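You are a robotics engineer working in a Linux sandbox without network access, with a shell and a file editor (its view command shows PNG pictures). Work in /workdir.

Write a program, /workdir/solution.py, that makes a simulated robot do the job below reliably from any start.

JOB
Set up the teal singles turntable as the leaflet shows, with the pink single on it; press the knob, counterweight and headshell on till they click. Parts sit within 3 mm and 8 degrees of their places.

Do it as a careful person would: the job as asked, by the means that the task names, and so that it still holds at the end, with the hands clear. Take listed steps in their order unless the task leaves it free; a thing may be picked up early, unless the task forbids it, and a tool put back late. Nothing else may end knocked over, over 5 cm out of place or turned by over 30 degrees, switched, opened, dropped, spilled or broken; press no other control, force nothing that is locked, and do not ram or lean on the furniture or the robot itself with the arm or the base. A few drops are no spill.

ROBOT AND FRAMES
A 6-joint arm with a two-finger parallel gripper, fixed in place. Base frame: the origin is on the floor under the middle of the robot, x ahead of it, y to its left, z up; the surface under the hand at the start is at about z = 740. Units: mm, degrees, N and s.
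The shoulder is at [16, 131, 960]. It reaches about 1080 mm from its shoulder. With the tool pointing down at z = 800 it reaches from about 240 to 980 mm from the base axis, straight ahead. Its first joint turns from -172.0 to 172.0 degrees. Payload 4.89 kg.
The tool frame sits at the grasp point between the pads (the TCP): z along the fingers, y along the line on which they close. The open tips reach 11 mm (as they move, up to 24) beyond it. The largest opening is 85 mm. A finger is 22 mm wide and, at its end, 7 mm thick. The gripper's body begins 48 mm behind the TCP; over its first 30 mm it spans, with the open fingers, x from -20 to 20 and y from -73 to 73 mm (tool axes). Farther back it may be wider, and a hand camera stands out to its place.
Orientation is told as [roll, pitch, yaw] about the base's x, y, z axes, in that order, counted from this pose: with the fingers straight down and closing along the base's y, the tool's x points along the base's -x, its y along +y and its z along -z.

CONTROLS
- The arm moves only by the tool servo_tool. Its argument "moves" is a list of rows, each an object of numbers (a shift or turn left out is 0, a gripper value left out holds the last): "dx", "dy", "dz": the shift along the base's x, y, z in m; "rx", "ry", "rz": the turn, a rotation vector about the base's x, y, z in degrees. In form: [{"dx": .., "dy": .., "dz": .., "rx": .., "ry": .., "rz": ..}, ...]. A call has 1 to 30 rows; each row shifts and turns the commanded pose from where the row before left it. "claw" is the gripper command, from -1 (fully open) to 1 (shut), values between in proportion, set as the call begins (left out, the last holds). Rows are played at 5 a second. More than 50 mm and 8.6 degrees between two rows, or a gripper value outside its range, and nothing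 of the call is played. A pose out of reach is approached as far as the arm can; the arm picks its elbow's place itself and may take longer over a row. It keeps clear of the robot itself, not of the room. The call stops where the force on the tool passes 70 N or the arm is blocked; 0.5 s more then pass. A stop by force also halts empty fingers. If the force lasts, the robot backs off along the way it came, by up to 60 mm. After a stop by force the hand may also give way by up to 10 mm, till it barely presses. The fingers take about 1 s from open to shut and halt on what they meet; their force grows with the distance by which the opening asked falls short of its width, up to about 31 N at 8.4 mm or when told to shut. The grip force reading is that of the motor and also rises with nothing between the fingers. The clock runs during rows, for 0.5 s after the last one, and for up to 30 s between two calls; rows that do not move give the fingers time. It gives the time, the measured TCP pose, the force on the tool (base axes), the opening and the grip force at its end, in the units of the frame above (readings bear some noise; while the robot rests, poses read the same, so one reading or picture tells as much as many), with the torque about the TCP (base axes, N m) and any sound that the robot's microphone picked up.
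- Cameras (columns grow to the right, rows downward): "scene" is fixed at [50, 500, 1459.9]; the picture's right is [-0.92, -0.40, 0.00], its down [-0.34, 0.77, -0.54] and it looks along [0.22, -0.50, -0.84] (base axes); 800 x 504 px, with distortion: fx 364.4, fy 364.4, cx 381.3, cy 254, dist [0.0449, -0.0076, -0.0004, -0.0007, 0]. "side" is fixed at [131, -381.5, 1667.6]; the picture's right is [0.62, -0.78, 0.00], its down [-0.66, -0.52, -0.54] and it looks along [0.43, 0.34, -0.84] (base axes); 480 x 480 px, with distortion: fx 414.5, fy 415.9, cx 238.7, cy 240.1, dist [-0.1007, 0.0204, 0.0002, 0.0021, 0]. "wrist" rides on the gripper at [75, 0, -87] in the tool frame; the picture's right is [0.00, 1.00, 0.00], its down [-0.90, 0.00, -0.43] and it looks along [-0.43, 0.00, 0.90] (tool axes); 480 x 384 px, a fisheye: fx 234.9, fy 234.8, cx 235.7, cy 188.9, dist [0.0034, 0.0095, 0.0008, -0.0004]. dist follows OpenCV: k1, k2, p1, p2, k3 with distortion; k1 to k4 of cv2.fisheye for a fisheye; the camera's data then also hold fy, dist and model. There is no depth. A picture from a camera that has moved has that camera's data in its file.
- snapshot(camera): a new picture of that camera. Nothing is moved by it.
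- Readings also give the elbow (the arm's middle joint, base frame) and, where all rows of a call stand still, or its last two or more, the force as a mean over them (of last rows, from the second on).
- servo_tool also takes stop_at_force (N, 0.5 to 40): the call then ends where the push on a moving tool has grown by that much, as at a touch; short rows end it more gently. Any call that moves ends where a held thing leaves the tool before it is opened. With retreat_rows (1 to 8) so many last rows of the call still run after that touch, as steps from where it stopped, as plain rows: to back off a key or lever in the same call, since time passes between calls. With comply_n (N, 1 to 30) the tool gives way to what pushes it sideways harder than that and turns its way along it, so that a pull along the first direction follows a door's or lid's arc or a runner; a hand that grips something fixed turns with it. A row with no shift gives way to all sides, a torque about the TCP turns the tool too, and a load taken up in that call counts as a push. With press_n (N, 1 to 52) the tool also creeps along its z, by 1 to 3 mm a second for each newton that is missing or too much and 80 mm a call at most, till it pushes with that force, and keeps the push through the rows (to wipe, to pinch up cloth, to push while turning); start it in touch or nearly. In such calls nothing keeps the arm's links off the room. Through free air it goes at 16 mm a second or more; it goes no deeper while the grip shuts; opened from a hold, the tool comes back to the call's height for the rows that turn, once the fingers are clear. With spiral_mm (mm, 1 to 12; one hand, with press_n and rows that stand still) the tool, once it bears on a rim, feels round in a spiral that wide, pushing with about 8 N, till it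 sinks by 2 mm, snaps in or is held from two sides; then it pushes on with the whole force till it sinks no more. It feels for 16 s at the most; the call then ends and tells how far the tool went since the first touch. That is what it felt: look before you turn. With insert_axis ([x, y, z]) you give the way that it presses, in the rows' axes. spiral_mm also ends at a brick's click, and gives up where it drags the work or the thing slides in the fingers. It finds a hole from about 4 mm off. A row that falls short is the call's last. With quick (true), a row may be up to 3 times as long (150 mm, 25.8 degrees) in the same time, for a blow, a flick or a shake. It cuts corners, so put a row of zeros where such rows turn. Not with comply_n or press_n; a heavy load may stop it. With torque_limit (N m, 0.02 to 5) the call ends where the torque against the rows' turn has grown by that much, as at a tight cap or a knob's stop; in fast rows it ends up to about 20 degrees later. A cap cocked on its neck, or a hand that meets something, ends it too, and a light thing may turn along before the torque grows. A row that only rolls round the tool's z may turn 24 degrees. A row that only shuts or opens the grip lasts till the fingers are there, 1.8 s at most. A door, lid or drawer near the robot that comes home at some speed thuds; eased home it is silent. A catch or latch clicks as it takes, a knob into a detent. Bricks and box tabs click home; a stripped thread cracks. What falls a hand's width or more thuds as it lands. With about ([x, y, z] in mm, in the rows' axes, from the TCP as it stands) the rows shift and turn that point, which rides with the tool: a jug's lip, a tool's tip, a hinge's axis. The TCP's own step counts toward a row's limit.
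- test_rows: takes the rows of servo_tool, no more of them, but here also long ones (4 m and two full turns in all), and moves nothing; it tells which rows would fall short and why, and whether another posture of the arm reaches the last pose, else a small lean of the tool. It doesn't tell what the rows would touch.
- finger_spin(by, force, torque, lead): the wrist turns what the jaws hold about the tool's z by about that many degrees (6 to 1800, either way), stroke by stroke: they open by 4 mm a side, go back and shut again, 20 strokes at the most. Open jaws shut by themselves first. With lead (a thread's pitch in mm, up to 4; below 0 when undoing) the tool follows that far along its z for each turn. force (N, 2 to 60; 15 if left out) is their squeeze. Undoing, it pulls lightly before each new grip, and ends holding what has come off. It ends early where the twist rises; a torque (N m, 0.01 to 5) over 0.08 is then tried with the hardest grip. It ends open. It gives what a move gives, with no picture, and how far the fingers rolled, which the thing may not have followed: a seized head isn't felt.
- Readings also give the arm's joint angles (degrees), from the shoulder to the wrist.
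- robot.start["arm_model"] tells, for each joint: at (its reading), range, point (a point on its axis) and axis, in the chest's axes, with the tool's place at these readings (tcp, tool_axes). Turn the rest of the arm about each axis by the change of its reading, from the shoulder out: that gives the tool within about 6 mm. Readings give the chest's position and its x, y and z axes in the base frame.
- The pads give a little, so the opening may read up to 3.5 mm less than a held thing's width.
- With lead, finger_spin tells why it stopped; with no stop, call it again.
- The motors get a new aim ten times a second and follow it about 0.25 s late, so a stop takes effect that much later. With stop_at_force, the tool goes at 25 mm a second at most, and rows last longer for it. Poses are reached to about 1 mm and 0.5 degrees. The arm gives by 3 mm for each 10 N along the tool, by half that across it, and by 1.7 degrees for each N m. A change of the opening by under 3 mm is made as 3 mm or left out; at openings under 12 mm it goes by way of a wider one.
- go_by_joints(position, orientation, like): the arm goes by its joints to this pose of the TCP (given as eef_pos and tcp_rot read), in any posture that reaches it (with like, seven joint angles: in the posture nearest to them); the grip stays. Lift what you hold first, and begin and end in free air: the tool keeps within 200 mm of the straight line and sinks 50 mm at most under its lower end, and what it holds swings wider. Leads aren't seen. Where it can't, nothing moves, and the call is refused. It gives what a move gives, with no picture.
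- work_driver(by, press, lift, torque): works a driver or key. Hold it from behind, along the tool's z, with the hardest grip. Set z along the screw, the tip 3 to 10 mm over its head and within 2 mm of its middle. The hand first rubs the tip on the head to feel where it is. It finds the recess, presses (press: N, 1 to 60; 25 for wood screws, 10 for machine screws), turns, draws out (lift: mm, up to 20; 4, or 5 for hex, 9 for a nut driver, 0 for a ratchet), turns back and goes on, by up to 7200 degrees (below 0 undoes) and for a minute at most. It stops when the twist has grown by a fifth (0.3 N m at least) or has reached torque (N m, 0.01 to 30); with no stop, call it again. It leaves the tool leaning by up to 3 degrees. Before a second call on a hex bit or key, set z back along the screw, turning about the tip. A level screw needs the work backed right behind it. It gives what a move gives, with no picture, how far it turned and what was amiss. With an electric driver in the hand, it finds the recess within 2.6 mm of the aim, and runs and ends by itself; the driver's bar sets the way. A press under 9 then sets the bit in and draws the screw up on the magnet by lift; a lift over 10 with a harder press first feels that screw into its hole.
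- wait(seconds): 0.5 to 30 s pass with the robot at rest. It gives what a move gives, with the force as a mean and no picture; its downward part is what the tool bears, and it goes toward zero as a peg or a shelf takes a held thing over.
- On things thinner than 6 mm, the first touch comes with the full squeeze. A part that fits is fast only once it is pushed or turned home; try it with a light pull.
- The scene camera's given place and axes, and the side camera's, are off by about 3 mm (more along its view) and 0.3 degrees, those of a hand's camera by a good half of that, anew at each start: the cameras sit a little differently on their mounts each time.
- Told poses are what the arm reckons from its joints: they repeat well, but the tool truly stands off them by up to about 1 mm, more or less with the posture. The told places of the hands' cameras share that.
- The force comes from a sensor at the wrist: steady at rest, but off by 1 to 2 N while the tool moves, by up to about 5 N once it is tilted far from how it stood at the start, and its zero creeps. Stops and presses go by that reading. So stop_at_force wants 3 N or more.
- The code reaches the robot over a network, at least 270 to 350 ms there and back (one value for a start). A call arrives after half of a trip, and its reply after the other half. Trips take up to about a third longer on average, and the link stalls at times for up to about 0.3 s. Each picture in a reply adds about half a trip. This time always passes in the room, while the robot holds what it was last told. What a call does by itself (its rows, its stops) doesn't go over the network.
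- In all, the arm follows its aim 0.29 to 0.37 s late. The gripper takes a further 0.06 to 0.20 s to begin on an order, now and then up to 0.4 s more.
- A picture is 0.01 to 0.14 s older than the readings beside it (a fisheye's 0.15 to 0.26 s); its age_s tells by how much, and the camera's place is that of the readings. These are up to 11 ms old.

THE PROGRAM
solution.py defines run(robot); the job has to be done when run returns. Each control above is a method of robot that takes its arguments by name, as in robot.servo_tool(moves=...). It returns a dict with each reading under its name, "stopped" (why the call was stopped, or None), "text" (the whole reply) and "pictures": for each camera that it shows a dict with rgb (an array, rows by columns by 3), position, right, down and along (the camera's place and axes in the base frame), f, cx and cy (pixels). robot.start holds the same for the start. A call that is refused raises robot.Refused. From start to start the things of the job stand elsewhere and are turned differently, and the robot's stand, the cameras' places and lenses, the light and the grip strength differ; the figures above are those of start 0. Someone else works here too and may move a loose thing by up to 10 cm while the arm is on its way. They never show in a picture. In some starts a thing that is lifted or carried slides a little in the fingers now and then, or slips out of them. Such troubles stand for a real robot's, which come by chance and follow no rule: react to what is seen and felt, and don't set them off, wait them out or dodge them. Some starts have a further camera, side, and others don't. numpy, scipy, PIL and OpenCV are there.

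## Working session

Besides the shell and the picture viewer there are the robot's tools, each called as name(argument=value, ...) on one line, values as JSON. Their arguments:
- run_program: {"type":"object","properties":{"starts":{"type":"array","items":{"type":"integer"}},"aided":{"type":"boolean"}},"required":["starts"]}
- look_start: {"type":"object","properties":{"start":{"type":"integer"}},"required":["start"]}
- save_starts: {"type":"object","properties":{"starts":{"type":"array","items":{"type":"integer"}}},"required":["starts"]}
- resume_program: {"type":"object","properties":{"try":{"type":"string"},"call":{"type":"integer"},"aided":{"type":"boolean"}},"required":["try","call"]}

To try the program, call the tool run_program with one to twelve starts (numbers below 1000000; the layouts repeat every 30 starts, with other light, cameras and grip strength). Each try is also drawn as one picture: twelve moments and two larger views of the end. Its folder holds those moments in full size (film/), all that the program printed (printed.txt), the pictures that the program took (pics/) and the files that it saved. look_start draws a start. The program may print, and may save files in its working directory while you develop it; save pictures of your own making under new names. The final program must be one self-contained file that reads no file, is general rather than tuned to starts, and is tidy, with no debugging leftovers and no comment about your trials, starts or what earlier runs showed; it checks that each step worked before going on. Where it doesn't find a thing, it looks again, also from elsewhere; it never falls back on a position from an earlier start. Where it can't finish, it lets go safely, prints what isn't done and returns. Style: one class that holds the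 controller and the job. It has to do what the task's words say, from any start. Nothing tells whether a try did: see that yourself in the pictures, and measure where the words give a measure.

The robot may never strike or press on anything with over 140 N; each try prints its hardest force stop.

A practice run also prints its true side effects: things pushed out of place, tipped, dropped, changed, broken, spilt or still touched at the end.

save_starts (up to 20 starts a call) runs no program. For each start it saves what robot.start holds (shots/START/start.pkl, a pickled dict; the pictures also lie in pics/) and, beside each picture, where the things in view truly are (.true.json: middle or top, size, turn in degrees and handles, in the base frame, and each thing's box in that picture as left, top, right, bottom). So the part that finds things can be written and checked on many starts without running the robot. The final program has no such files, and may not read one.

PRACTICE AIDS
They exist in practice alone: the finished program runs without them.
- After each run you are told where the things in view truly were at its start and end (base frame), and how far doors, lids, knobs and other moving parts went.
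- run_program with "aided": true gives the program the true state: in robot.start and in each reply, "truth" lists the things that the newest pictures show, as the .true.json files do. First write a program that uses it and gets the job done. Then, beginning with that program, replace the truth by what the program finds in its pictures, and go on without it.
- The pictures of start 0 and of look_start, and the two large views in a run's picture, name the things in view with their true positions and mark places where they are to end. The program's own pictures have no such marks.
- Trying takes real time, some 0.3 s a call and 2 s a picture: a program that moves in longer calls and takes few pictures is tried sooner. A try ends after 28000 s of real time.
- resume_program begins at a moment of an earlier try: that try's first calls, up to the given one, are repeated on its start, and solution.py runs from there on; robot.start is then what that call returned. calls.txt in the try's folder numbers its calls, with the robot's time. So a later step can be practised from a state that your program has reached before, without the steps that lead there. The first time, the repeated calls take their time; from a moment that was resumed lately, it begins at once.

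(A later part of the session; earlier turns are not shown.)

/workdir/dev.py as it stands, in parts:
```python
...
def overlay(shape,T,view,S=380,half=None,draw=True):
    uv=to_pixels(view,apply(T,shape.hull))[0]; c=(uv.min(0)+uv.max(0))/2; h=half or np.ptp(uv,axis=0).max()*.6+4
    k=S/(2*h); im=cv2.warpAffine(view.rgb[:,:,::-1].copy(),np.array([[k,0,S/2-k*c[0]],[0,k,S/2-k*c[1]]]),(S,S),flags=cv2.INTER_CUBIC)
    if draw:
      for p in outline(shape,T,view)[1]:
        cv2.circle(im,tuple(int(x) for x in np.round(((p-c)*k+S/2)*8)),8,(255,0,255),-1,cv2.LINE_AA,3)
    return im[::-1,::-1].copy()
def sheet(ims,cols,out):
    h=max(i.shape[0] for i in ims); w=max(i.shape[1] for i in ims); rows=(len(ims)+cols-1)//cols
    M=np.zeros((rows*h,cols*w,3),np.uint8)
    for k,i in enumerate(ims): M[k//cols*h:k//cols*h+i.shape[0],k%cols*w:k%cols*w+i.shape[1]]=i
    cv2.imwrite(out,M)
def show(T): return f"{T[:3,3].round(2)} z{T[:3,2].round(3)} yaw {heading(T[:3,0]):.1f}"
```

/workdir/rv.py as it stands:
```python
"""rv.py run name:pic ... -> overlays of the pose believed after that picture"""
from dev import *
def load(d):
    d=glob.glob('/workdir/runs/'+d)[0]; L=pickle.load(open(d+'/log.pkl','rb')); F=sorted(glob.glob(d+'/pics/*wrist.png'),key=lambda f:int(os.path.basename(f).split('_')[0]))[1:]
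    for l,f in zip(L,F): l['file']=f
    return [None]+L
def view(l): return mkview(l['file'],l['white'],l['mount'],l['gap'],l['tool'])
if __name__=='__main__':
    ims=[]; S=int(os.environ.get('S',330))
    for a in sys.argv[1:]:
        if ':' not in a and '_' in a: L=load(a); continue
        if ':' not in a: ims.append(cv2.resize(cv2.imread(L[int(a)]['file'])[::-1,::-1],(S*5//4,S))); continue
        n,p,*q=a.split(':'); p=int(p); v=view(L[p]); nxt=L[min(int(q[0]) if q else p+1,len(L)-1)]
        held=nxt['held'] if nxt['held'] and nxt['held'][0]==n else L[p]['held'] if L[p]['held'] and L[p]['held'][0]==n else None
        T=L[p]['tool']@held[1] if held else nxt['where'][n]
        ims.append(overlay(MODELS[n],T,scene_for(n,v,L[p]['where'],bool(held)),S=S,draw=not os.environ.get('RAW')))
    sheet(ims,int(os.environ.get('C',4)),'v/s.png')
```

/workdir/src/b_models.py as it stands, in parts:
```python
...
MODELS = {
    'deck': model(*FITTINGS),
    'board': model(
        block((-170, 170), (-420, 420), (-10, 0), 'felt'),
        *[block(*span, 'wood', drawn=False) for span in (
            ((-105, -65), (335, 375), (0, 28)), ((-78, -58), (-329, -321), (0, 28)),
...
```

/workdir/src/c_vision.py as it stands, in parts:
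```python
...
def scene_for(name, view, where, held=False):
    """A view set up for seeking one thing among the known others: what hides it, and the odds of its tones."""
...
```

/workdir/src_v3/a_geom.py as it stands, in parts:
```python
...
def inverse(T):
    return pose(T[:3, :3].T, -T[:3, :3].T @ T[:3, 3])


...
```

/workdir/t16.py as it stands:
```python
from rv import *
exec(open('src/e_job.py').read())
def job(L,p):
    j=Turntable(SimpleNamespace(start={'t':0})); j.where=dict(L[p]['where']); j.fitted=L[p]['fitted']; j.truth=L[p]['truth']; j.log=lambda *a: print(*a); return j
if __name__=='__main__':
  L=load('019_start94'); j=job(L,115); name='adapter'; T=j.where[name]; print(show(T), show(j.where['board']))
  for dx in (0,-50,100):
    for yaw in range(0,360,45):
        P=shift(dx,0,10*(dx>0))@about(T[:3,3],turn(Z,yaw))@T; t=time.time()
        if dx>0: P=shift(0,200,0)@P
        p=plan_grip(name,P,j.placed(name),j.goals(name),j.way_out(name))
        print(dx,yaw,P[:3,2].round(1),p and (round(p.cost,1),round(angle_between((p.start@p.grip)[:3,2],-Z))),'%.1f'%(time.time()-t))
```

```bash
cd /workdir && cat > t21.py <<'E'
from rv import *
import re
for d in sorted(glob.glob('runs/020*')):
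    L=load(d[5:]); prev=None
    for p,l in enumerate(L[1:],1):
        c=l['truth'].get('single',{}).get('centre')
        if c is not None and prev is not None and np.linalg.norm(np.subtract(c,prev))>4 and len(l['fitted'])<8: print(d[5:],'single moved by pic',p,prev,c,len(l['fitted']))
        prev=c or prev
E
python t21.py; for s in 103:headshell:1082 118:tonearm:1056 116:platter:407 135:headshell:1225 125:single:1561; do IFS=: read a b c <<< $s; echo "## $a"; awk -v t=$c '$1>t' runs/020_start$a/log.txt | grep -v -E "confirm|spilled" | head -7 | cut -c1-140; done
```

```text
020_start113 single moved by pic 120 [772.0, -300.0, 796.0] [743.0, -305.0, 798.0] 5
020_start113 single moved by pic 133 [743.0, -305.0, 798.0] [727.0, -308.0, 790.0] 5
020_start125 single moved by pic 128 [772.0, -250.0, 796.0] [840.0, -218.0, 779.0] 5
020_start135 single moved by pic 140 [922.0, -250.0, 796.0] [889.0, -255.0, 795.0] 5
020_start135 single moved by pic 153 [889.0, -255.0, 795.0] [877.0, -256.0, 790.0] 5
## 103
1104   headshell p158 at [718.4 421.9 828.9] tilt 81 s-0.6 t-0.60 e0.11 0.0/0.00 0.0/0.00 0.0/0.00 1.0/0.22 1.0/0.02 err [-97.6 560.9  10.9]
1138   headshell p165 at [ 834.1 -151.7  802.7] tilt 133 s-0.3 t-0.26 e0.17 0.7/0.35 0.7/0.09 0.6/0.13 err [ 18.1 -12.7 -15.3] tt90
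1151   headshell p168 at [ 824.1 -141.4  808.8] tilt 43 s-0.4 t-0.04 e0.13 0.7/0.09 0.8/0.24 1.0/0.11 err [ 8.1 -2.4 -9.2] tt90
1168   headshell p173 at [718.7 423.3 829.6] tilt 87 s-0.5 t-0.53 e0.13 0.0/0.00 0.0/0.00 0.0/0.00 1.0/0.28 1.0/0.01 err [-97.3 562.3  11.6]
1181   headshell p176 at [756.3 437.8 826.9] tilt 84 s-1.2 t-0.75 e0.10 1.0/0.12 1.0/0.19 1.0/0.01 err [-59.7 576.8   8.9] tt90
1242   headshell p186 at [465.8 -98.6 804.3] tilt 72 s0.2 t0.03 e0.28 0.8/0.25 0.0/0.00 0.7/0.39 0.0/0.00 0.0/0.00 0.0/0.00 0.0/0.00 0.0/0.0
1258   headshell p189 at [340.2 -66.1 808.2] tilt 54 s-0.2 t-0.16 e0.18 1.0/0.37 0.0/0.00 1.0/0.02 err [-475.8   72.9   -9.8] tt90
## 118
1078   tonearm p133 at [836.9 611.4 813.6] tilt 141 s-0.9 t-0.61 e0.11 0.9/0.08 1.0/0.15 0.0/0.00 0.0/0.00 0.0/0.00 err [-44.1 591.4  -8.4] 
1111   tonearm p140 at [870.5 181.7 758.3] tilt 86 s-0.0 t-0.11 e0.00 0.0/0.00 0.0/0.00 0.0/0.00 err [-10.5 161.7 -63.7] tt13
1131   tonearm p145 at [843.9 606.6 806. ] tilt 108 s-0.9 t-0.56 e0.11 0.0/0.00 0.0/0.00 0.1/0.07 1.0/0.18 1.0/0.07 err [-37.1 586.6 -16. ] 
1144   tonearm p148 at [841.2 648.  800.4] tilt 90 s-1.7 t-0.70 e0.07 1.0/0.03 0.7/0.13 1.0/0.08 err [-39.8 628.  -21.6] tt13
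1205   tonearm p158 at [1022.5 -205.1  857.8] tilt 85 s-0.7 t-0.41 e0.06 0.0/0.00 0.0/0.00 0.0/0.00 0.0/0.00 0.0/0.00 0.0/0.00 0.1/0.00 0.6/
1224   tonearm p161 at [1128.7 -159.   807.1] tilt 102 s-1.7 t-0.53 e0.05 1.0/0.05 0.8/0.05 1.0/0.06 err [ 247.7 -179.   -14.9] tt13
1245   tonearm p166 at [ 672.8 -573.8  816.4] tilt 110 s0.0 t0.39 e0.14 1.0/0.16 0.8/0.14 0.0/0.00 0.0/0.00 0.0/0.00 err [-208.2 -593.8   -5
## 116
429   platter p61 at [830.4  56.1 801.5] tilt 7 s1.6 t0.31 e0.42 0.9/0.45 0.5/0.40 0.6/0.43 0.8/0.48 0.6/0.45 err [ 0.4 -0.9 -0.5] tt7
462   platter p68 at [830.3  56.1 802. ] tilt 7 s1.8 t0.50 e0.41 1.0/0.45 1.0/0.45 1.0/0.42 err [ 0.3 -0.9 -0. ] tt7
462 == platter [-25.2 -76.9  -0.5] False
462 plan platter 0.4 w55 tilt 7
470   refit platter p69 by [-0.2 -0.6  0. ] [0. 0. 0.] t0.56 e0.36 sh0.93
481 !! the arm stopped in row 9: the force on the tool changed by as much as was asked; the commanded pose now lies on the row's line, as fa
533   platter p81 at [830.2  56.1 802. ] tilt 7 s1.8 t0.51 e0.41 1.0/0.45 1.0/0.44 1.0/0.41 err [ 0.2 -0.9  0. ] tt7
## 135
1248   headshell p165 at [ 756.  -146.4  758.2] tilt 180 s1.1 t0.16 e0.37 1.0/0.30 1.0/0.37 1.0/0.53 0.7/0.31 0.0/0.00 err [-1.  -0.4  0.2] 
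1248   single p165 at [ 875.7 -256.1  790.4] tilt 27 s3.9 t0.79 e0.69 0.6/0.75 0.9/0.77 0.9/0.76 0.4/0.63 0.0/0.00 err [-1.3 -0.1  0.4] tt27
1285   headshell p172 at [ 755.9 -146.   758.4] tilt 179 s0.8 t0.14 e0.36 1.0/0.39 1.0/0.43 1.0/0.33 err [-1.1 -0.   0.4] tt90
1285 == headshell [111.4 -10.2 -78.2] False
1285 plan headshell 0.9 w15.8 tilt 1
1305   refit headshell p173 by [-0.3  0.1  0. ] [-0.  0.  0.] t0.49 e0.42 sh1.00
1316 !! the arm stopped in row 5: the force on the tool changed by as much as was asked; the commanded pose now lies on the row's line, as f
## 125
1583   single p202 at [ 967.5 -153.7  803. ] tilt 43 s0.0 t-0.29 e0.17 0.0/0.00 0.0/0.00 0.0/0.00 0.0/0.00 0.6/0.22 err [ 111.5 -118.7   -0.
1614   single p209 at [855.3 -34.9 802. ] tilt 45 s2.6 t0.65 e0.63 1.0/0.64 1.0/0.68 1.0/0.69 err [-0.7  0.1 -1. ] tt45
1625   single p212 at [855.4 -34.9 802. ] tilt 45 s2.8 t0.64 e0.64 1.0/0.67 1.0/0.71 1.0/0.68 err [-0.6  0.1 -1. ] tt45
1625 == single [ 83.1 120.   -8.8] False
1625 annulus
1625 !! no grip suits the single
1680   single p224 at [855.2 -34.6 802.3] tilt 45 s2.8 t0.67 e0.64 1.0/0.70 1.0/0.71 1.0/0.65 err [-0.8  0.4 -0.7] tt45
```

```bash
cd /workdir && C=3 S=320 python rv.py '020_start103' 163 164 165 '020_start118' 131 136 139 '020_start135' 171 173 '020_start116' 69; grep -A1 "SPILL tonearm" runs/020_start118/log.txt
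```

```text
1056 SPILL tonearm 36 44 [843.  44. 829.]
1058 !! spilled
```

View /workdir/v/s.png

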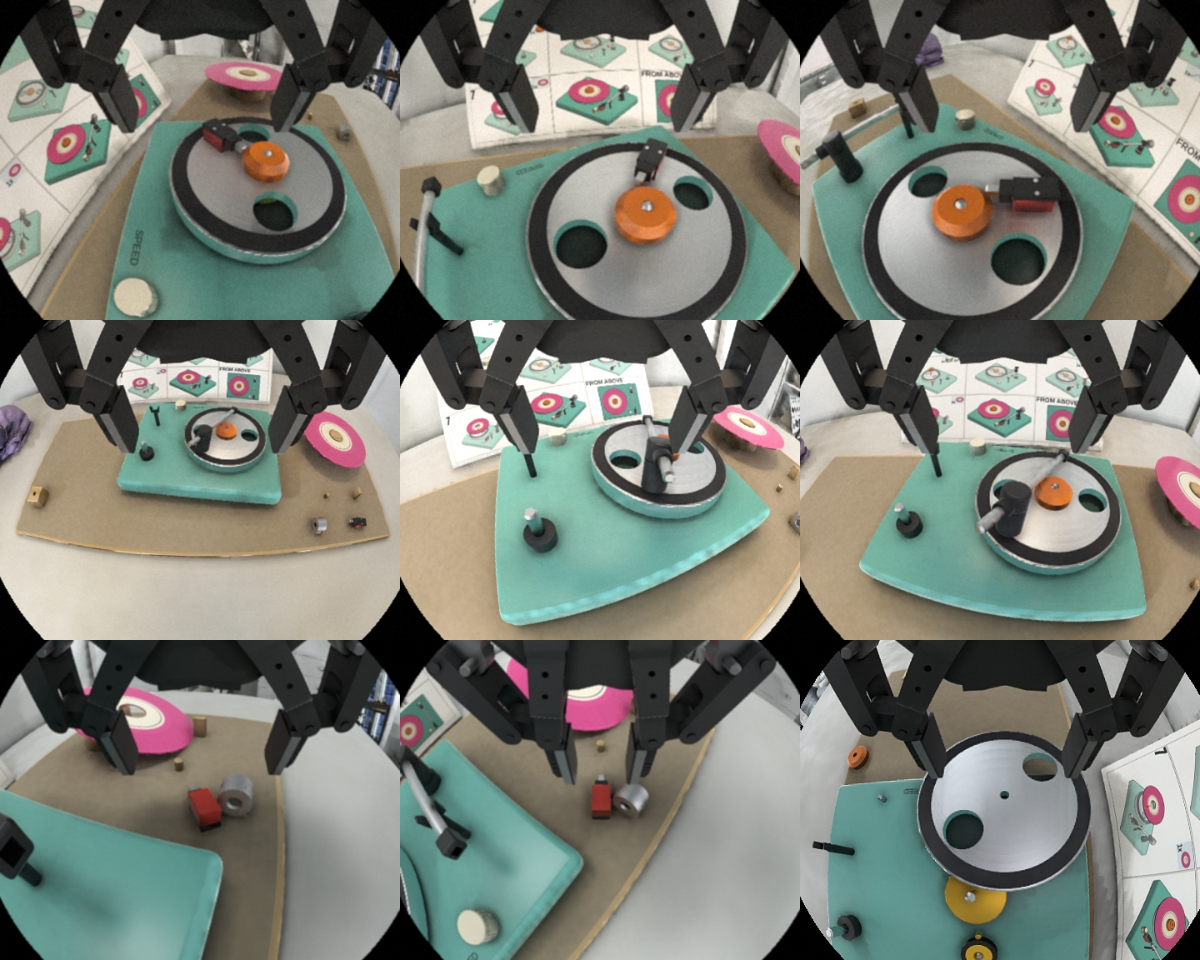

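```bash
cd /workdir && awk '$3>=465 && $3<=486 || $2>=465 && $2<=486' runs/020_start116/calls.txt | cut -c1-260 | head -12; cat > t22.py <<'E'
from t16 import *
L=load('020_start135')
for p in (11,140,160,166,173): print(p,show(L[p]['where']['weight']),L[p]['truth']['weight']['centre'],L[p]['truth']['weight']['tilt'])
L=load('020_start116'); j=job(L,69); T=j.where['platter']; print(show(T),L[69]['gap'])
print((inverse(T)@L[69]['tool']).round(2))
v=view(L[69]); ims=[overlay(MODELS['platter'],T,scene_for('platter',view(L[p]),L[p]['where']),S=400) for p in (67,68,69)]
sheet(ims,3,'v/s.png')
E
python t22.py; grep -E "^[0-9]+   weight p" runs/020_start135/log.txt | head -5 | cut -c1-150
```

```text
206 469.0 s servo_tool
207 470.4 s servo_tool
208 470.8 s snapshot
209 472.4 s servo_tool
210 475.1 s servo_tool
211 476.3 s servo_tool
212 477.9 s servo_tool
213 479.6 s servo_tool
214 481.0 s servo_tool
215 483.4 s wait
216 485.4 s servo_tool
11 [1039.27   10.46  755.3 ] z[-0.6  -0.01 -0.8 ] yaw -0.0 [732.0, -155.0, 763.0] 90
140 [1039.27   10.46  755.3 ] z[-0.6  -0.01 -0.8 ] yaw -0.0 [732.0, -155.0, 763.0] 90
160 [1039.27   10.46  755.3 ] z[-0.6  -0.01 -0.8 ] yaw -0.0 [732.0, -155.0, 763.0] 90
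166 [1039.27   10.46  755.3 ] z[-0.6  -0.01 -0.8 ] yaw -0.0 [732.0, -155.0, 763.0] 90
173 [1039.27   10.46  755.3 ] z[-0.6  -0.01 -0.8 ] yaw -0.0 [732.0, -155.0, 763.0] 90
[830.29  55.06 793.96] z[-0.    0.12  0.99] yaw -0.5 78.4
[[-0.   -1.    0.   -0.32]
 [-1.    0.    0.    0.97]
 [-0.   -0.   -1.   69.19]
 [ 0.    0.    0.    1.  ]]
19   weight p6 at [1039.3   10.5  755.3] tilt 37 s1.4 t0.24 e0.36 0.9/0.45 0.0/0.00 1.0/0.45 0.0/0.00 1.0/0.27 err [307.3 165.5  -7.7] tt90
```

View /workdir/v/s.png

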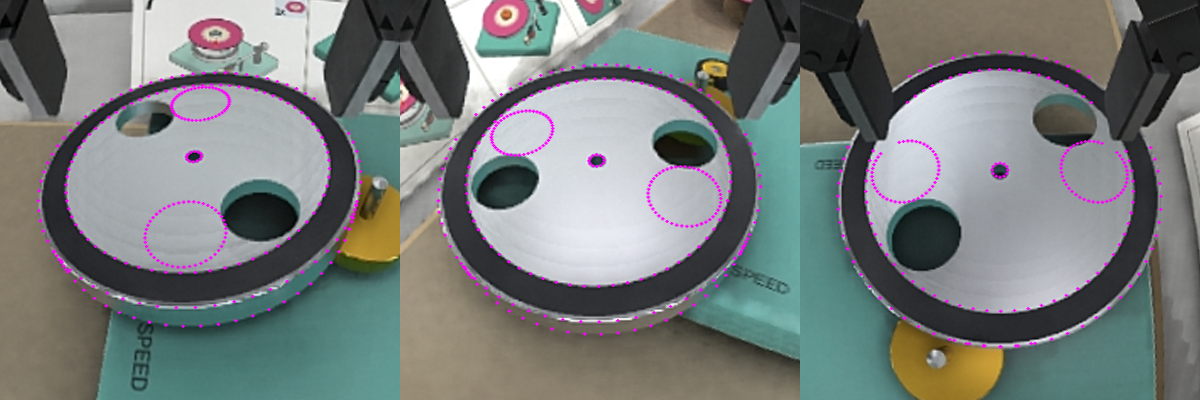

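```bash
cd /workdir && ls && wc -l src/* && cat build.py && cat spill.py
```

```text
build.py
camlib.py
collect.py
crop.py
data.py
dev.py
full.py
lg.py
lib0.py
meas.py
mont.py
pics
runs
rv.py
shots
solution.py
spill.py
src
src_old
src_v1
src_v2
src_v3
start0
t1.py
t10.py
t11.py
t12.py
t13.py
t14.py
t15.py
t16.py
t17.py
t18.py
t19.py
t2.py
t20.py
t21.py
t22.py
t3.py
t4.py
t5.py
t6.py
t7.py
t8.py
t9.py
tab.py
tones.pkl
up.py
v
x1.py
x2.py
  222 src/a_geom.py
  144 src/b_models.py
  452 src/c_vision.py
  335 src/d_plan.py
  717 src/e_job.py
 1870 total
"""build.py [final] | [resume RUN PIC [extra.py]]"""
import glob,sys,re,pickle
s=''.join(open(f).read() for f in sorted(glob.glob('/workdir/src/[a-e]_*.py')))
if 'final' in sys.argv: s=''.join(l for l in s.splitlines(True) if not l.rstrip().endswith('#D'))
else: s=s.replace('X, Y, Z = np.eye(3)\n','X, Y, Z = np.eye(3)\nnp.set_printoptions(suppress=True)\n')
if 'resume' in sys.argv:
    d=glob.glob('/workdir/runs/'+sys.argv[2])[0]; p=int(sys.argv[3]); L=pickle.load(open(d+'/log.pkl','rb'))
    snaps=[l.split()[0] for l in open(d+'/calls.txt') if 'snapshot' in l]; off=len(snaps)-len(L)
    st=L[min(p,len(L)-1)]; print('call',snaps[p-1+off],'offset',off,st.get('fitted'))
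    s+=f'''
import pickle
def run(robot):
    j=Turntable(robot); st=pickle.loads({pickle.dumps({k:st.get(k) for k in ('where','mount','white','fitted')})!r})
    j.where,j.mount,j.white=st['where'],st['mount'],st['white']; j.fitted=st['fitted'] or []
    j.state=robot.wait(seconds=0.5)
    try: experiment(j)
    finally: pickle.dump(j.pictures, open('log.pkl', 'wb'))
'''+(open(sys.argv[4]).read() if len(sys.argv)>4 else 'def experiment(j):\n    j.survey=lambda: None\n    j.run()\n')
if 'spill' in sys.argv: s+=open('/workdir/spill.py').read()
compile(s,'s','exec'); open('/workdir/solution.py','w').write(s); print(len(s.splitlines()),'lines')

# practice harness: let go of parts in mid-carry, to exercise the recovery
def _spill(self, legs):
    name=self.held.name; n=self.spilled.get(name,0)
    if name not in SPILL or n>=1 or len(legs[0])<6: return legs
    self.spilled[name]=n+1
    k=int(self.rng.integers(2,len(legs[0])-3))
    self.move(legs[0][:k],step=12)
    self.log('SPILL',name,k,len(legs[0]),(self.tool@self.held.T)[:3,3].round())
    P=legs[0][k:k+2]; rows=[];at=self.tool
    for g in P:
        r=np.r_[(g-at)[:3,3]/2000,0,0,0].clip(-.012,.012); rows+=[dict(zip(('dx','dy','dz'),r.tolist()))]*2; at=g
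    self.state={**self.state,**self.robot.servo_tool(moves=rows,claw=-1 if self.held.width>40 else 1-2*(self.held.width+25)/85)}
    self.forget_hold(); self.where[name]=settled(MODELS[name],self.where[name],pack(self.placed(name)))
    raise RuntimeError('spilled')
Turntable.spill=_spill
_init=Turntable.__init__
def _i(self,robot):
    _init(self,robot); self.spilled={}; self.rng=np.random.default_rng(int(robot.start['pictures']['wrist']['rgb'].sum())%100000)
Turntable.__init__=_i
SPILL=set(SEATS)
```

```bash
cd /workdir && cat src/a_*.py src/b_*.py
```

```text
"""Assembles the teal singles turntable from its loose parts, in the leaflet's order.

Every part has a small solid model. The models are fitted to the hand camera's pictures, grips are
planned against them, and each fit is made by feel and then checked by eye. Units: mm, degrees, N.
"""
from contextlib import suppress
from functools import lru_cache
from itertools import product
from types import SimpleNamespace

import cv2
import numpy as np
from scipy.ndimage import minimum_filter1d
from scipy.spatial.transform import Rotation

X, Y, Z = np.eye(3)


# ---------------------------------------------------------------- poses (4 x 4 matrices)

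def unit(v):
    v = np.asarray(v, float)
    return v / np.maximum(np.linalg.norm(v, axis=-1, keepdims=True), 1e-9)


def pose(rotation=np.eye(3), position=(0, 0, 0)):
    T = np.eye(4)
    T[:3, :3], T[:3, 3] = rotation, position
    return T


def shift(*v):
    return pose(position=np.ravel(v))


def turn(axis, degrees):
    return pose(Rotation.from_rotvec(np.asarray(axis, float) * degrees, degrees=True).as_matrix())


def inverse(T):
    return pose(T[:3, :3].T, -T[:3, :3].T @ T[:3, 3])


def apply(T, points):
    return np.asarray(points, float) @ T[:3, :3].T + T[:3, 3]


def apply_each(poses, points):
    return points @ poses[:, :3, :3].transpose(0, 2, 1) + poses[:, None, :3, 3]


def rotation_vector(R):
    return Rotation.from_matrix(R).as_rotvec(degrees=True)


def angle_between(a, b):
    return float(np.degrees(np.arccos(np.clip(unit(a) @ unit(b), -1, 1))))


def heading(v):
    return float(np.degrees(np.arctan2(v[1], v[0])))


def wrap(degrees):
    return (degrees + 180) % 360 - 180


def swing(a, b):
    """The shortest turn that takes direction a to direction b."""
    axis = np.cross(a, b)
    if np.linalg.norm(axis) < 1e-8:
        axis = np.cross(a, X if abs(unit(a)[0]) < 0.9 else Y)
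    return turn(unit(axis), angle_between(a, b))


def about(point, T):
    return shift(point) @ T @ shift(-np.asarray(point))


def blend(A, B, t):
    R = turn(rotation_vector(B[:3, :3] @ A[:3, :3].T), t)[:3, :3] @ A[:3, :3]
    return pose(R, A[:3, 3] + t * (B[:3, 3] - A[:3, 3]))


def apart(A, B):
    """Distance and angle between two poses."""
    return (float(np.linalg.norm(A[:3, 3] - B[:3, 3])),
            float(np.linalg.norm(rotation_vector(A[:3, :3] @ B[:3, :3].T))))


# ---------------------------------------------------------------- solid models

ALONG_Y = turn(X, -90)


def rod(radius, low, high, at=(0, 0), tone=None, top=None, frame=np.eye(4), drawn=True):
    """A cylinder or cone along the z of frame; drawn tells whether its edges show in pictures."""
    return rimmed(SimpleNamespace(round=True, T=frame @ shift(*at, (low + high) / 2), tone=tone, drawn=drawn,
                                  half=np.array([radius, radius, (high - low) / 2]), top=top or radius))


def block(x, y, z, tone=None, frame=np.eye(4), drawn=True):
    span = np.array([x, y, z], float)
    return rimmed(SimpleNamespace(round=False, T=frame @ shift(span.mean(1)), tone=tone, drawn=drawn,
                                  half=(span[:, 1] - span[:, 0]) / 2))


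def ring(radius, z, at=(0, 0), frame=np.eye(4)):
    """Points and tangents of a circular edge."""
    a = np.linspace(0, 2 * np.pi, int(np.clip(radius * 3, 12, 72)), endpoint=False)
    points = np.c_[at[0] + radius * np.cos(a), at[1] + radius * np.sin(a), np.full_like(a, z)]
    return np.c_[apply(frame, points), np.c_[-np.sin(a), np.cos(a), 0 * a] @ frame[:3, :3].T]


def line(a, b):
    """Points and tangents of a straight edge."""
    a, b = np.array(a, float), np.array(b, float)
    n = int(np.clip(np.linalg.norm(b - a) / 2.5, 2, 24))
    t = (np.arange(n)[:, None] + 0.5) / n
    return np.c_[a + t * (b - a), np.tile(unit(b - a), (n, 1))]


def rimmed(s):
    """Adds its edges to a solid: points with tangents, and the points alone as its rim."""
    if s.round:
        edges = [ring(s.half[0], -s.half[2], frame=s.T), ring(s.top, s.half[2], frame=s.T)]
    else:
        corners = [np.array([x, y, z]) for x in (-1, 1) for y in (-1, 1) for z in (-1, 1)]
        edges = [line(apply(s.T, c * s.half), apply(s.T, (c + 2 * axis) * s.half))
                 for c in corners for axis in np.eye(3) if c @ axis < 0]
    s.edges = np.vstack(edges)
    s.rim = s.edges[:, :3] if s.round else np.vstack([s.edges[:, :3], apply(s.T, corners * s.half)])
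    return s


def reframed(T, s, **changes):
    return rimmed(SimpleNamespace(**{**vars(s), 'T': T @ s.T, **changes}))


def solid_skin(s, spacing):
    """Points on a solid's surface with their normals, about spacing apart."""
    def steps(half):
        n = max(1, int(round(2 * half / spacing)))
        return (np.arange(n) + 0.5) * 2 * half / n - half
    rows = []
    for k in ([2] if s.round else range(3)):
        i, j = (k + 1) % 3, (k + 2) % 3
        u, v = (g.ravel() for g in np.meshgrid(steps(s.half[i]), steps(s.half[j])))
        for side in (-1, 1):
            face = np.zeros((len(u), 6))
            face[:, i], face[:, j], face[:, k], face[:, 3 + k] = u, v, side * s.half[k], side
            rows.append(face[np.hypot(u, v) < (s.top if side > 0 else s.half[0])] if s.round else face)
    if s.round:
        for z in steps(s.half[2]):
            r = np.interp(z, [-s.half[2], s.half[2]], [s.half[0], s.top])
            a = steps(np.pi * r) / r
            rows.append(np.c_[r * np.cos(a), r * np.sin(a), 0 * a + z, np.cos(a), np.sin(a), 0 * a])
    rows = np.vstack(rows)
    return np.c_[apply(s.T, rows[:, :3]), rows[:, 3:] @ s.T[:3, :3].T]


def pack(placed):
    """Stacks (pose, solid) pairs for distance and sight tests."""
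    T = np.array([inverse(P @ s.T) for P, s in placed]).reshape(-1, 4, 4)
    return SimpleNamespace(R=T[:, :3, :3], t=T[:, :3, 3],
                           half=np.array([s.half for _, s in placed]).reshape(-1, 3),
                           core=np.array([min(s.half[0], s.top) if s.round else 0 for _, s in placed]),
                           round=np.array([s.round for _, s in placed], bool))


def local_points(solids, points):
    return np.asarray(points, float).reshape(-1, 3) @ solids.R.transpose(0, 2, 1) + solids.t[:, None]


def distances(solids, points):
    """Signed distances from each solid to each point."""
    x, y, z = np.abs(solids.R @ np.asarray(points, float).reshape(-1, 3).T + solids.t[..., None]).transpose(1, 0, 2)
    r = solids.round
    x[r], y[r] = np.sqrt(x[r] ** 2 + y[r] ** 2), -1e3
    x, y, z = (v - half[:, None] for v, half in zip((x, y, z), solids.half.T))
    return np.sqrt(x.clip(0) ** 2 + y.clip(0) ** 2 + z.clip(0) ** 2) + np.maximum(np.maximum(x, y), z).clip(None, 0)


def distance(solids, points):
    return distances(solids, points).min(0, initial=1e3)


def hidden(solids, points, eye, grow=-0.3):
    """Which points a solid hides from the eye."""
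    p = local_points(solids, points)
    d = local_points(solids, eye) - p + 1e-9
    half = solids.half[:, None] + grow
    a, b = (-half - p) / d, (half - p) / d
    enter, leave = np.minimum(a, b).max(2), np.maximum(a, b).min(2)
    dd, pd = (d[..., :2] ** 2).sum(2), (p[..., :2] * d[..., :2]).sum(2)
    root = pd ** 2 - dd * ((p[..., :2] ** 2).sum(2) - (solids.core[:, None] + grow) ** 2)
    width = np.sqrt(np.maximum(root, 0))
    r = solids.round[:, None]
    enter = np.where(r, np.maximum(enter, (-pd - width) / dd), enter)
    leave = np.where(r, np.minimum(leave, (-pd + width) / dd), leave)
    return ((enter < leave) & (leave > 0) & (enter < 1)).any(0)


def model(*solids, symmetric=False, heart=None, radius=None, telling=None):
    """A thing's solids with its edges, its outermost points, and its skin with the tone of each point.

    It is spotted by a blob of its telling tones around its heart; left out, these are its first solid's.
    """
    body = pack([(np.eye(4), s) for s in solids])
    hull = np.vstack([s.rim for s in solids])
    size = float(np.linalg.norm(np.ptp(hull, axis=0)))
    palette = list(dict.fromkeys(s.tone for s in solids if s.tone))
    skins = [(solid_skin(s, max(2.0, size / 45)), palette.index(s.tone)) for s in solids if s.tone]
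    skin, tones = np.vstack([k for k, _ in skins]), np.concatenate([[t] * len(k) for k, t in skins])
    outside = distance(body, skin[:, :3] + 0.02 * skin[:, 3:]) > 0
    bulk = [s for i, s in enumerate(solids) if distances(body, s.rim)[:i].max(1).min(initial=1) > 0.2]
    return SimpleNamespace(solids=solids, bulk=bulk, body=body, hull=hull, size=size, symmetric=symmetric, palette=palette,
                           edges=np.vstack([s.edges for s in solids if s.drawn]), skin=skin[outside],
                           tones=tones[outside], middle=(hull.min(0) + hull.max(0)) / 2,
                           telling=[palette.index(tone) for tone in telling or palette[:1]],
                           heart=solids[0].T[:3, 3] if heart is None else np.array(heart, float),
                           radius=radius or solids[0].half[0])


# ---------------------------------------------------------------- the things of the job

TABLE_Z, BOARD_Z, DECK_Z = 740.0, 750.0, 790.0
SPINDLE, WHEEL_PIN, KNOB_SHAFT, POST, REST = (-40, 0), (-40, 55), (58, -86), (95, 50), (95, -30)
TUBE_Z = 31.5
ON_TUBE = dict(at=(0, -TUBE_Z), frame=ALONG_Y)

FITTINGS = [rod(10, 0, 0.6, SPINDLE, 'gold'), rod(3.9, 0, 0.65, SPINDLE, 'black'), rod(2.25, 0, 8.6, (-40, 36.5), 'gold'),
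            rod(2.8, 0, 8.5, WHEEL_PIN), rod(2.9, 0, 9.2, KNOB_SHAFT),
            rod(12.8, 0, 11, POST, 'black'), rod(5, 11, 34, POST), rod(3.7, 0, 33, REST, 'black'),
            *[block(x, (-33, -27), z, 'black', drawn=False)
              for x, z in (((86, 104), (33, 37)), ((84, 89), (37, 48)), ((101, 106), (37, 48)))]]

MODELS = {
    'deck': model(*FITTINGS),
    'board': model(
        block((-170, 170), (-420, 420), (-10, 0), 'felt'),
        *[block(*span, 'wood', drawn=False) for span in (
            ((-105, -65), (335, 375), (0, 28)), ((-78, -58), (-329, -321), (0, 28)),
            ((-141, -136), (-214, -196), (0, 2.5)), ((-120, -115), (-214, -196), (0, 2.5)))],
        *[rod(*size, 'wood', drawn=False) for size in (
            (36, 0, 45, (62, -300)), (17.5, 45, 50, (62, -300)), (4, 0, 16, (-68, -245)))], heart=(0, 0, 0), radius=250),
    'base': model(block((-140, 140), (-110, 110), (-40, 0), 'teal'), *FITTINGS, heart=(0, 0, 0), radius=110),
    'hub': model(rod(24.7, 0, 9, tone='gold'), rod(3.4, 9, 30, tone='steel'), rod(3.4, 30, 32.5, top=1.5),
                 rod(4, -22, 0, tone='steel'), rod(2.6, -23.4, -22, top=4), symmetric=True),
    'wheel': model(rod(15, 0.2, 9.8, tone='black'), rod(11.2, 0.15, 9.85, tone='gold'), rod(3.3, 0.1, 9.9),
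                   symmetric=True, radius=12, telling=['gold']),
    'platter': model(rod(75, 0, 16, tone='black'), rod(75.05, 0.5, 15, tone='steel', drawn=False),
                     rod(61.1, 15, 16.05, tone='steel'), rod(3.5, 15, 16.1, tone='black'),
                     rod(15.7, 15, 16.1, (43, 0)), rod(15.7, 15, 16.1, (-43, 0)), telling=['black', 'steel']),
    'adapter': model(rod(18.7, 0, 8, tone='orange'), rod(18.7, 8, 13.1, tone='orange', top=14),
                     rod(3.4, -0.05, 13.15), symmetric=True),
    'knob': model(rod(10.8, 0.1, 15.9, tone='cream'), rod(3.5, 0.05, 1, tone='shade'), symmetric=True),
    'tonearm': model(rod(10.5, 0, 39.7, tone='black'), rod(6, 10, 20, tone='black', **ON_TUBE),
                     rod(3.8, 20, 40.4, tone='steel', **ON_TUBE), rod(3.7, -104, -10, tone='steel', **ON_TUBE),
                     block((-5.2, 5.2), (-115.6, -104), (TUBE_Z - 5.2, TUBE_Z + 5.1), 'black')),
    'headshell': model(block((-7.9, 7.9), (-35.7, -8), (1, 3.9), 'black'),
                       block((-7.7, 7.7), (-33.3, -9.2), (-11.7, 1), 'red'),
                       block((-5.9, 5.9), (-8, 0), (-4.8, 4.6), 'black'),
                       block((-2.5, 2.5), (0, 7), (-2.3, 2.7), 'steel'),
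                       heart=(0, -18, -3), radius=11, telling=['black', 'red']),
    'weight': model(rod(12.8, -9, 9, tone='steel'), rod(5.7, -9.05, 9.05), symmetric=True),
    'single': model(rod(87.5, 0, 2, tone='pink'), rod(44.8, -0.05, 2.05, tone='cream'), rod(19, -0.1, 2.1),
                    symmetric=True, telling=['pink', 'cream']),
}
LEAFLET = block((0, 400), (-420, 420), (-20, 320), frame=shift(186, 0, -10) @ turn(Y, 29.5))
CLUTTER = block((-10, 400), (560, 1000), (-10, 140))
TABLE = block((150, 1500), (-1200, 1500), (TABLE_Z - 100, TABLE_Z))


# ---------------------------------------------------------------- the hand and the arm

DOWN = pose(np.diag([-1.0, 1, -1]))
HAND_CAMERA = shift(75.2, 0, -88.1) @ turn(Y, -25.5) @ turn(Z, 90)


def tip_reach(gap):
    """How far the finger tips stand beyond the TCP at an opening."""
    return float(np.sqrt(57.5 ** 2 - (gap / 2 - 5.7) ** 2) - 33)


def finger_solids(gap):
    tip, y = tip_reach(gap), gap / 2
    solids = []
    for side in (np.eye(4), turn(Z, 180)):
        solids += [block((-11, 11), (y, y + 7.5), (tip - 38, tip), frame=side),
                   block((-8, 8), (y + 7, y + 13), (tip - 38, tip - 14), frame=side),
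                   block((-14, 14), (y + 1, y + 15), (tip - 52, tip - 36), frame=side)]
        for width, a, b in ((12, (y + 12, tip - 47), (y + 25.5, tip - 52)),
                            (12, (y + 25.5, tip - 51), (56.5 + gap * 0.07, -63.5 - gap * 0.27)),
                            (19.5, (y + 7.5, tip - 44.5), (13.2, -77.5))):
            run = np.array([0, b[0] - a[0], b[1] - a[1]])
            solids.append(block((-width, width), (-6, 6), (-5, np.linalg.norm(run) + 5),
                                frame=side @ shift(0, *a) @ swing(Z, run)))
    return solids


PALM = [block((-32, 32), (-38, 38), (-100, -62)), rod(44, -190, -95), block((-62, -38), (-20, 20), (-135, -92)),
        block((-17, 17), (-17, 17), (-28, 2), frame=HAND_CAMERA), block((40, 80), (-8, 8), (-135, -100))]


@lru_cache(None)
def hand(gap):
    """The hand at an opening (whole mm): its solids, points all over it, and the outermost of these."""
    solids = finger_solids(gap)
    points = [s.rim for s in solids[:2] + solids[6:8]]
    points += [solid_skin(s, 5 if i % 6 == 0 else 9)[:, :3] for i, s in enumerate(solids)]
    points += [s.rim[::-3] for s in solids + PALM] + [solid_skin(s, 20)[:, :3] for s in PALM]
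    points = np.vstack(points)
    _, keep = np.unique(np.round(points / np.where(points[:, 2:] > -10, 2.5, 9)), axis=0, return_index=True)
    ways = np.array([(x, y, z) for x in (-3, -1, 1, 3) for y in (-3, -1, 1, 3) for z in (0.2, 2, 30)])
    return SimpleNamespace(solids=solids + PALM[:2], points=points[keep],
                           corners=points[np.unique((points @ ways.T).argmax(0))])


SHOULDER = np.array([60.0, 0, 960])
UPPER_ARM, FOREARM, SIDESTEP, WRIST, TOOL = 425.0, 392.0, 134.0, 100.0, 242.0
JOINT_RANGE = np.array([[-168, 168], [-93, 110], [3, 162], [-62, 269], [-165, 165], [-171, 171]])


def arm_pose(joints):
    """The tool's pose at six joint angles, and the centres of the wrist's housings."""
    q1, q2, q3, q4, q5, q6 = np.radians(joints)
    out, left = np.array([np.cos(q1), np.sin(q1), 0]), np.array([-np.sin(q1), np.cos(q1), 0])
    elbow = SHOULDER + UPPER_ARM * (np.sin(q2) * out + np.cos(q2) * Z)
    wrist = elbow + FOREARM * (np.sin(q2 + q3) * out + np.cos(q2 + q3) * Z)
    link = np.cos(q2 + q3 - q4) * out - np.sin(q2 + q3 - q4) * Z
    z = np.cos(q5) * left + np.sin(q5) * np.cross(left, link)
    x = -np.cos(q6) * link - np.sin(q6) * np.cross(z, link)
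    knuckle = wrist + SIDESTEP * left + WRIST * link
    housings = np.array([wrist, wrist + SIDESTEP / 2 * left, wrist + SIDESTEP * left, knuckle, knuckle - 20 * z])
    return pose(np.c_[x, np.cross(z, x), z], knuckle + TOOL * z), housings


def arm_joints(T, wrist=1, slack=0):
    """Joint angles for a tool pose with the wrist bent the usual way (1) or flipped (-1).

    None if the pose is out of reach, or more than slack degrees into the margin kept at the joints' ends.
    """
    x, z = T[:3, 0], T[:3, 2]
    knuckle = T[:3, 3] - TOOL * z - SHOULDER
    if np.hypot(*knuckle[:2]) < 260:
        return None
    q1 = np.arctan2(knuckle[1], knuckle[0]) - np.arcsin(SIDESTEP / np.hypot(*knuckle[:2]))
    out, left = np.array([np.cos(q1), np.sin(q1), 0]), np.array([-np.sin(q1), np.cos(q1), 0])
    link = wrist * unit(np.cross(z, left))
    ahead, up = (knuckle - WRIST * link) @ np.c_[out, Z]
    cosine = (ahead ** 2 + up ** 2 - UPPER_ARM ** 2 - FOREARM ** 2) / (2 * UPPER_ARM * FOREARM)
    if abs(cosine) > 1:
        return None
    q3 = np.arccos(cosine)
    q2 = np.arctan2(ahead, up) - np.arctan2(FOREARM * np.sin(q3), UPPER_ARM + FOREARM * cosine)
    joints = np.degrees([q1, q2, q3, q2 + q3 - np.arctan2(-link[2], link @ out),
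                         wrist * np.arccos(np.clip(z @ left, -1, 1)), np.arctan2(-x @ np.cross(z, link), -x @ link)])
    joints[3] = wrap(joints[3] - 100) + 100
    within = (joints >= JOINT_RANGE[:, 0] - slack).all() and (joints <= JOINT_RANGE[:, 1] + slack).all()
    return joints if within and abs(joints[4]) > 12 - slack else None


def tool_at(position, yaw=0.0, pitch=0.0):
    """The tool pointing down, leant away from its camera by pitch and then turned by yaw."""
    return shift(position) @ turn(Z, yaw) @ turn(Y, -pitch) @ DOWN
```

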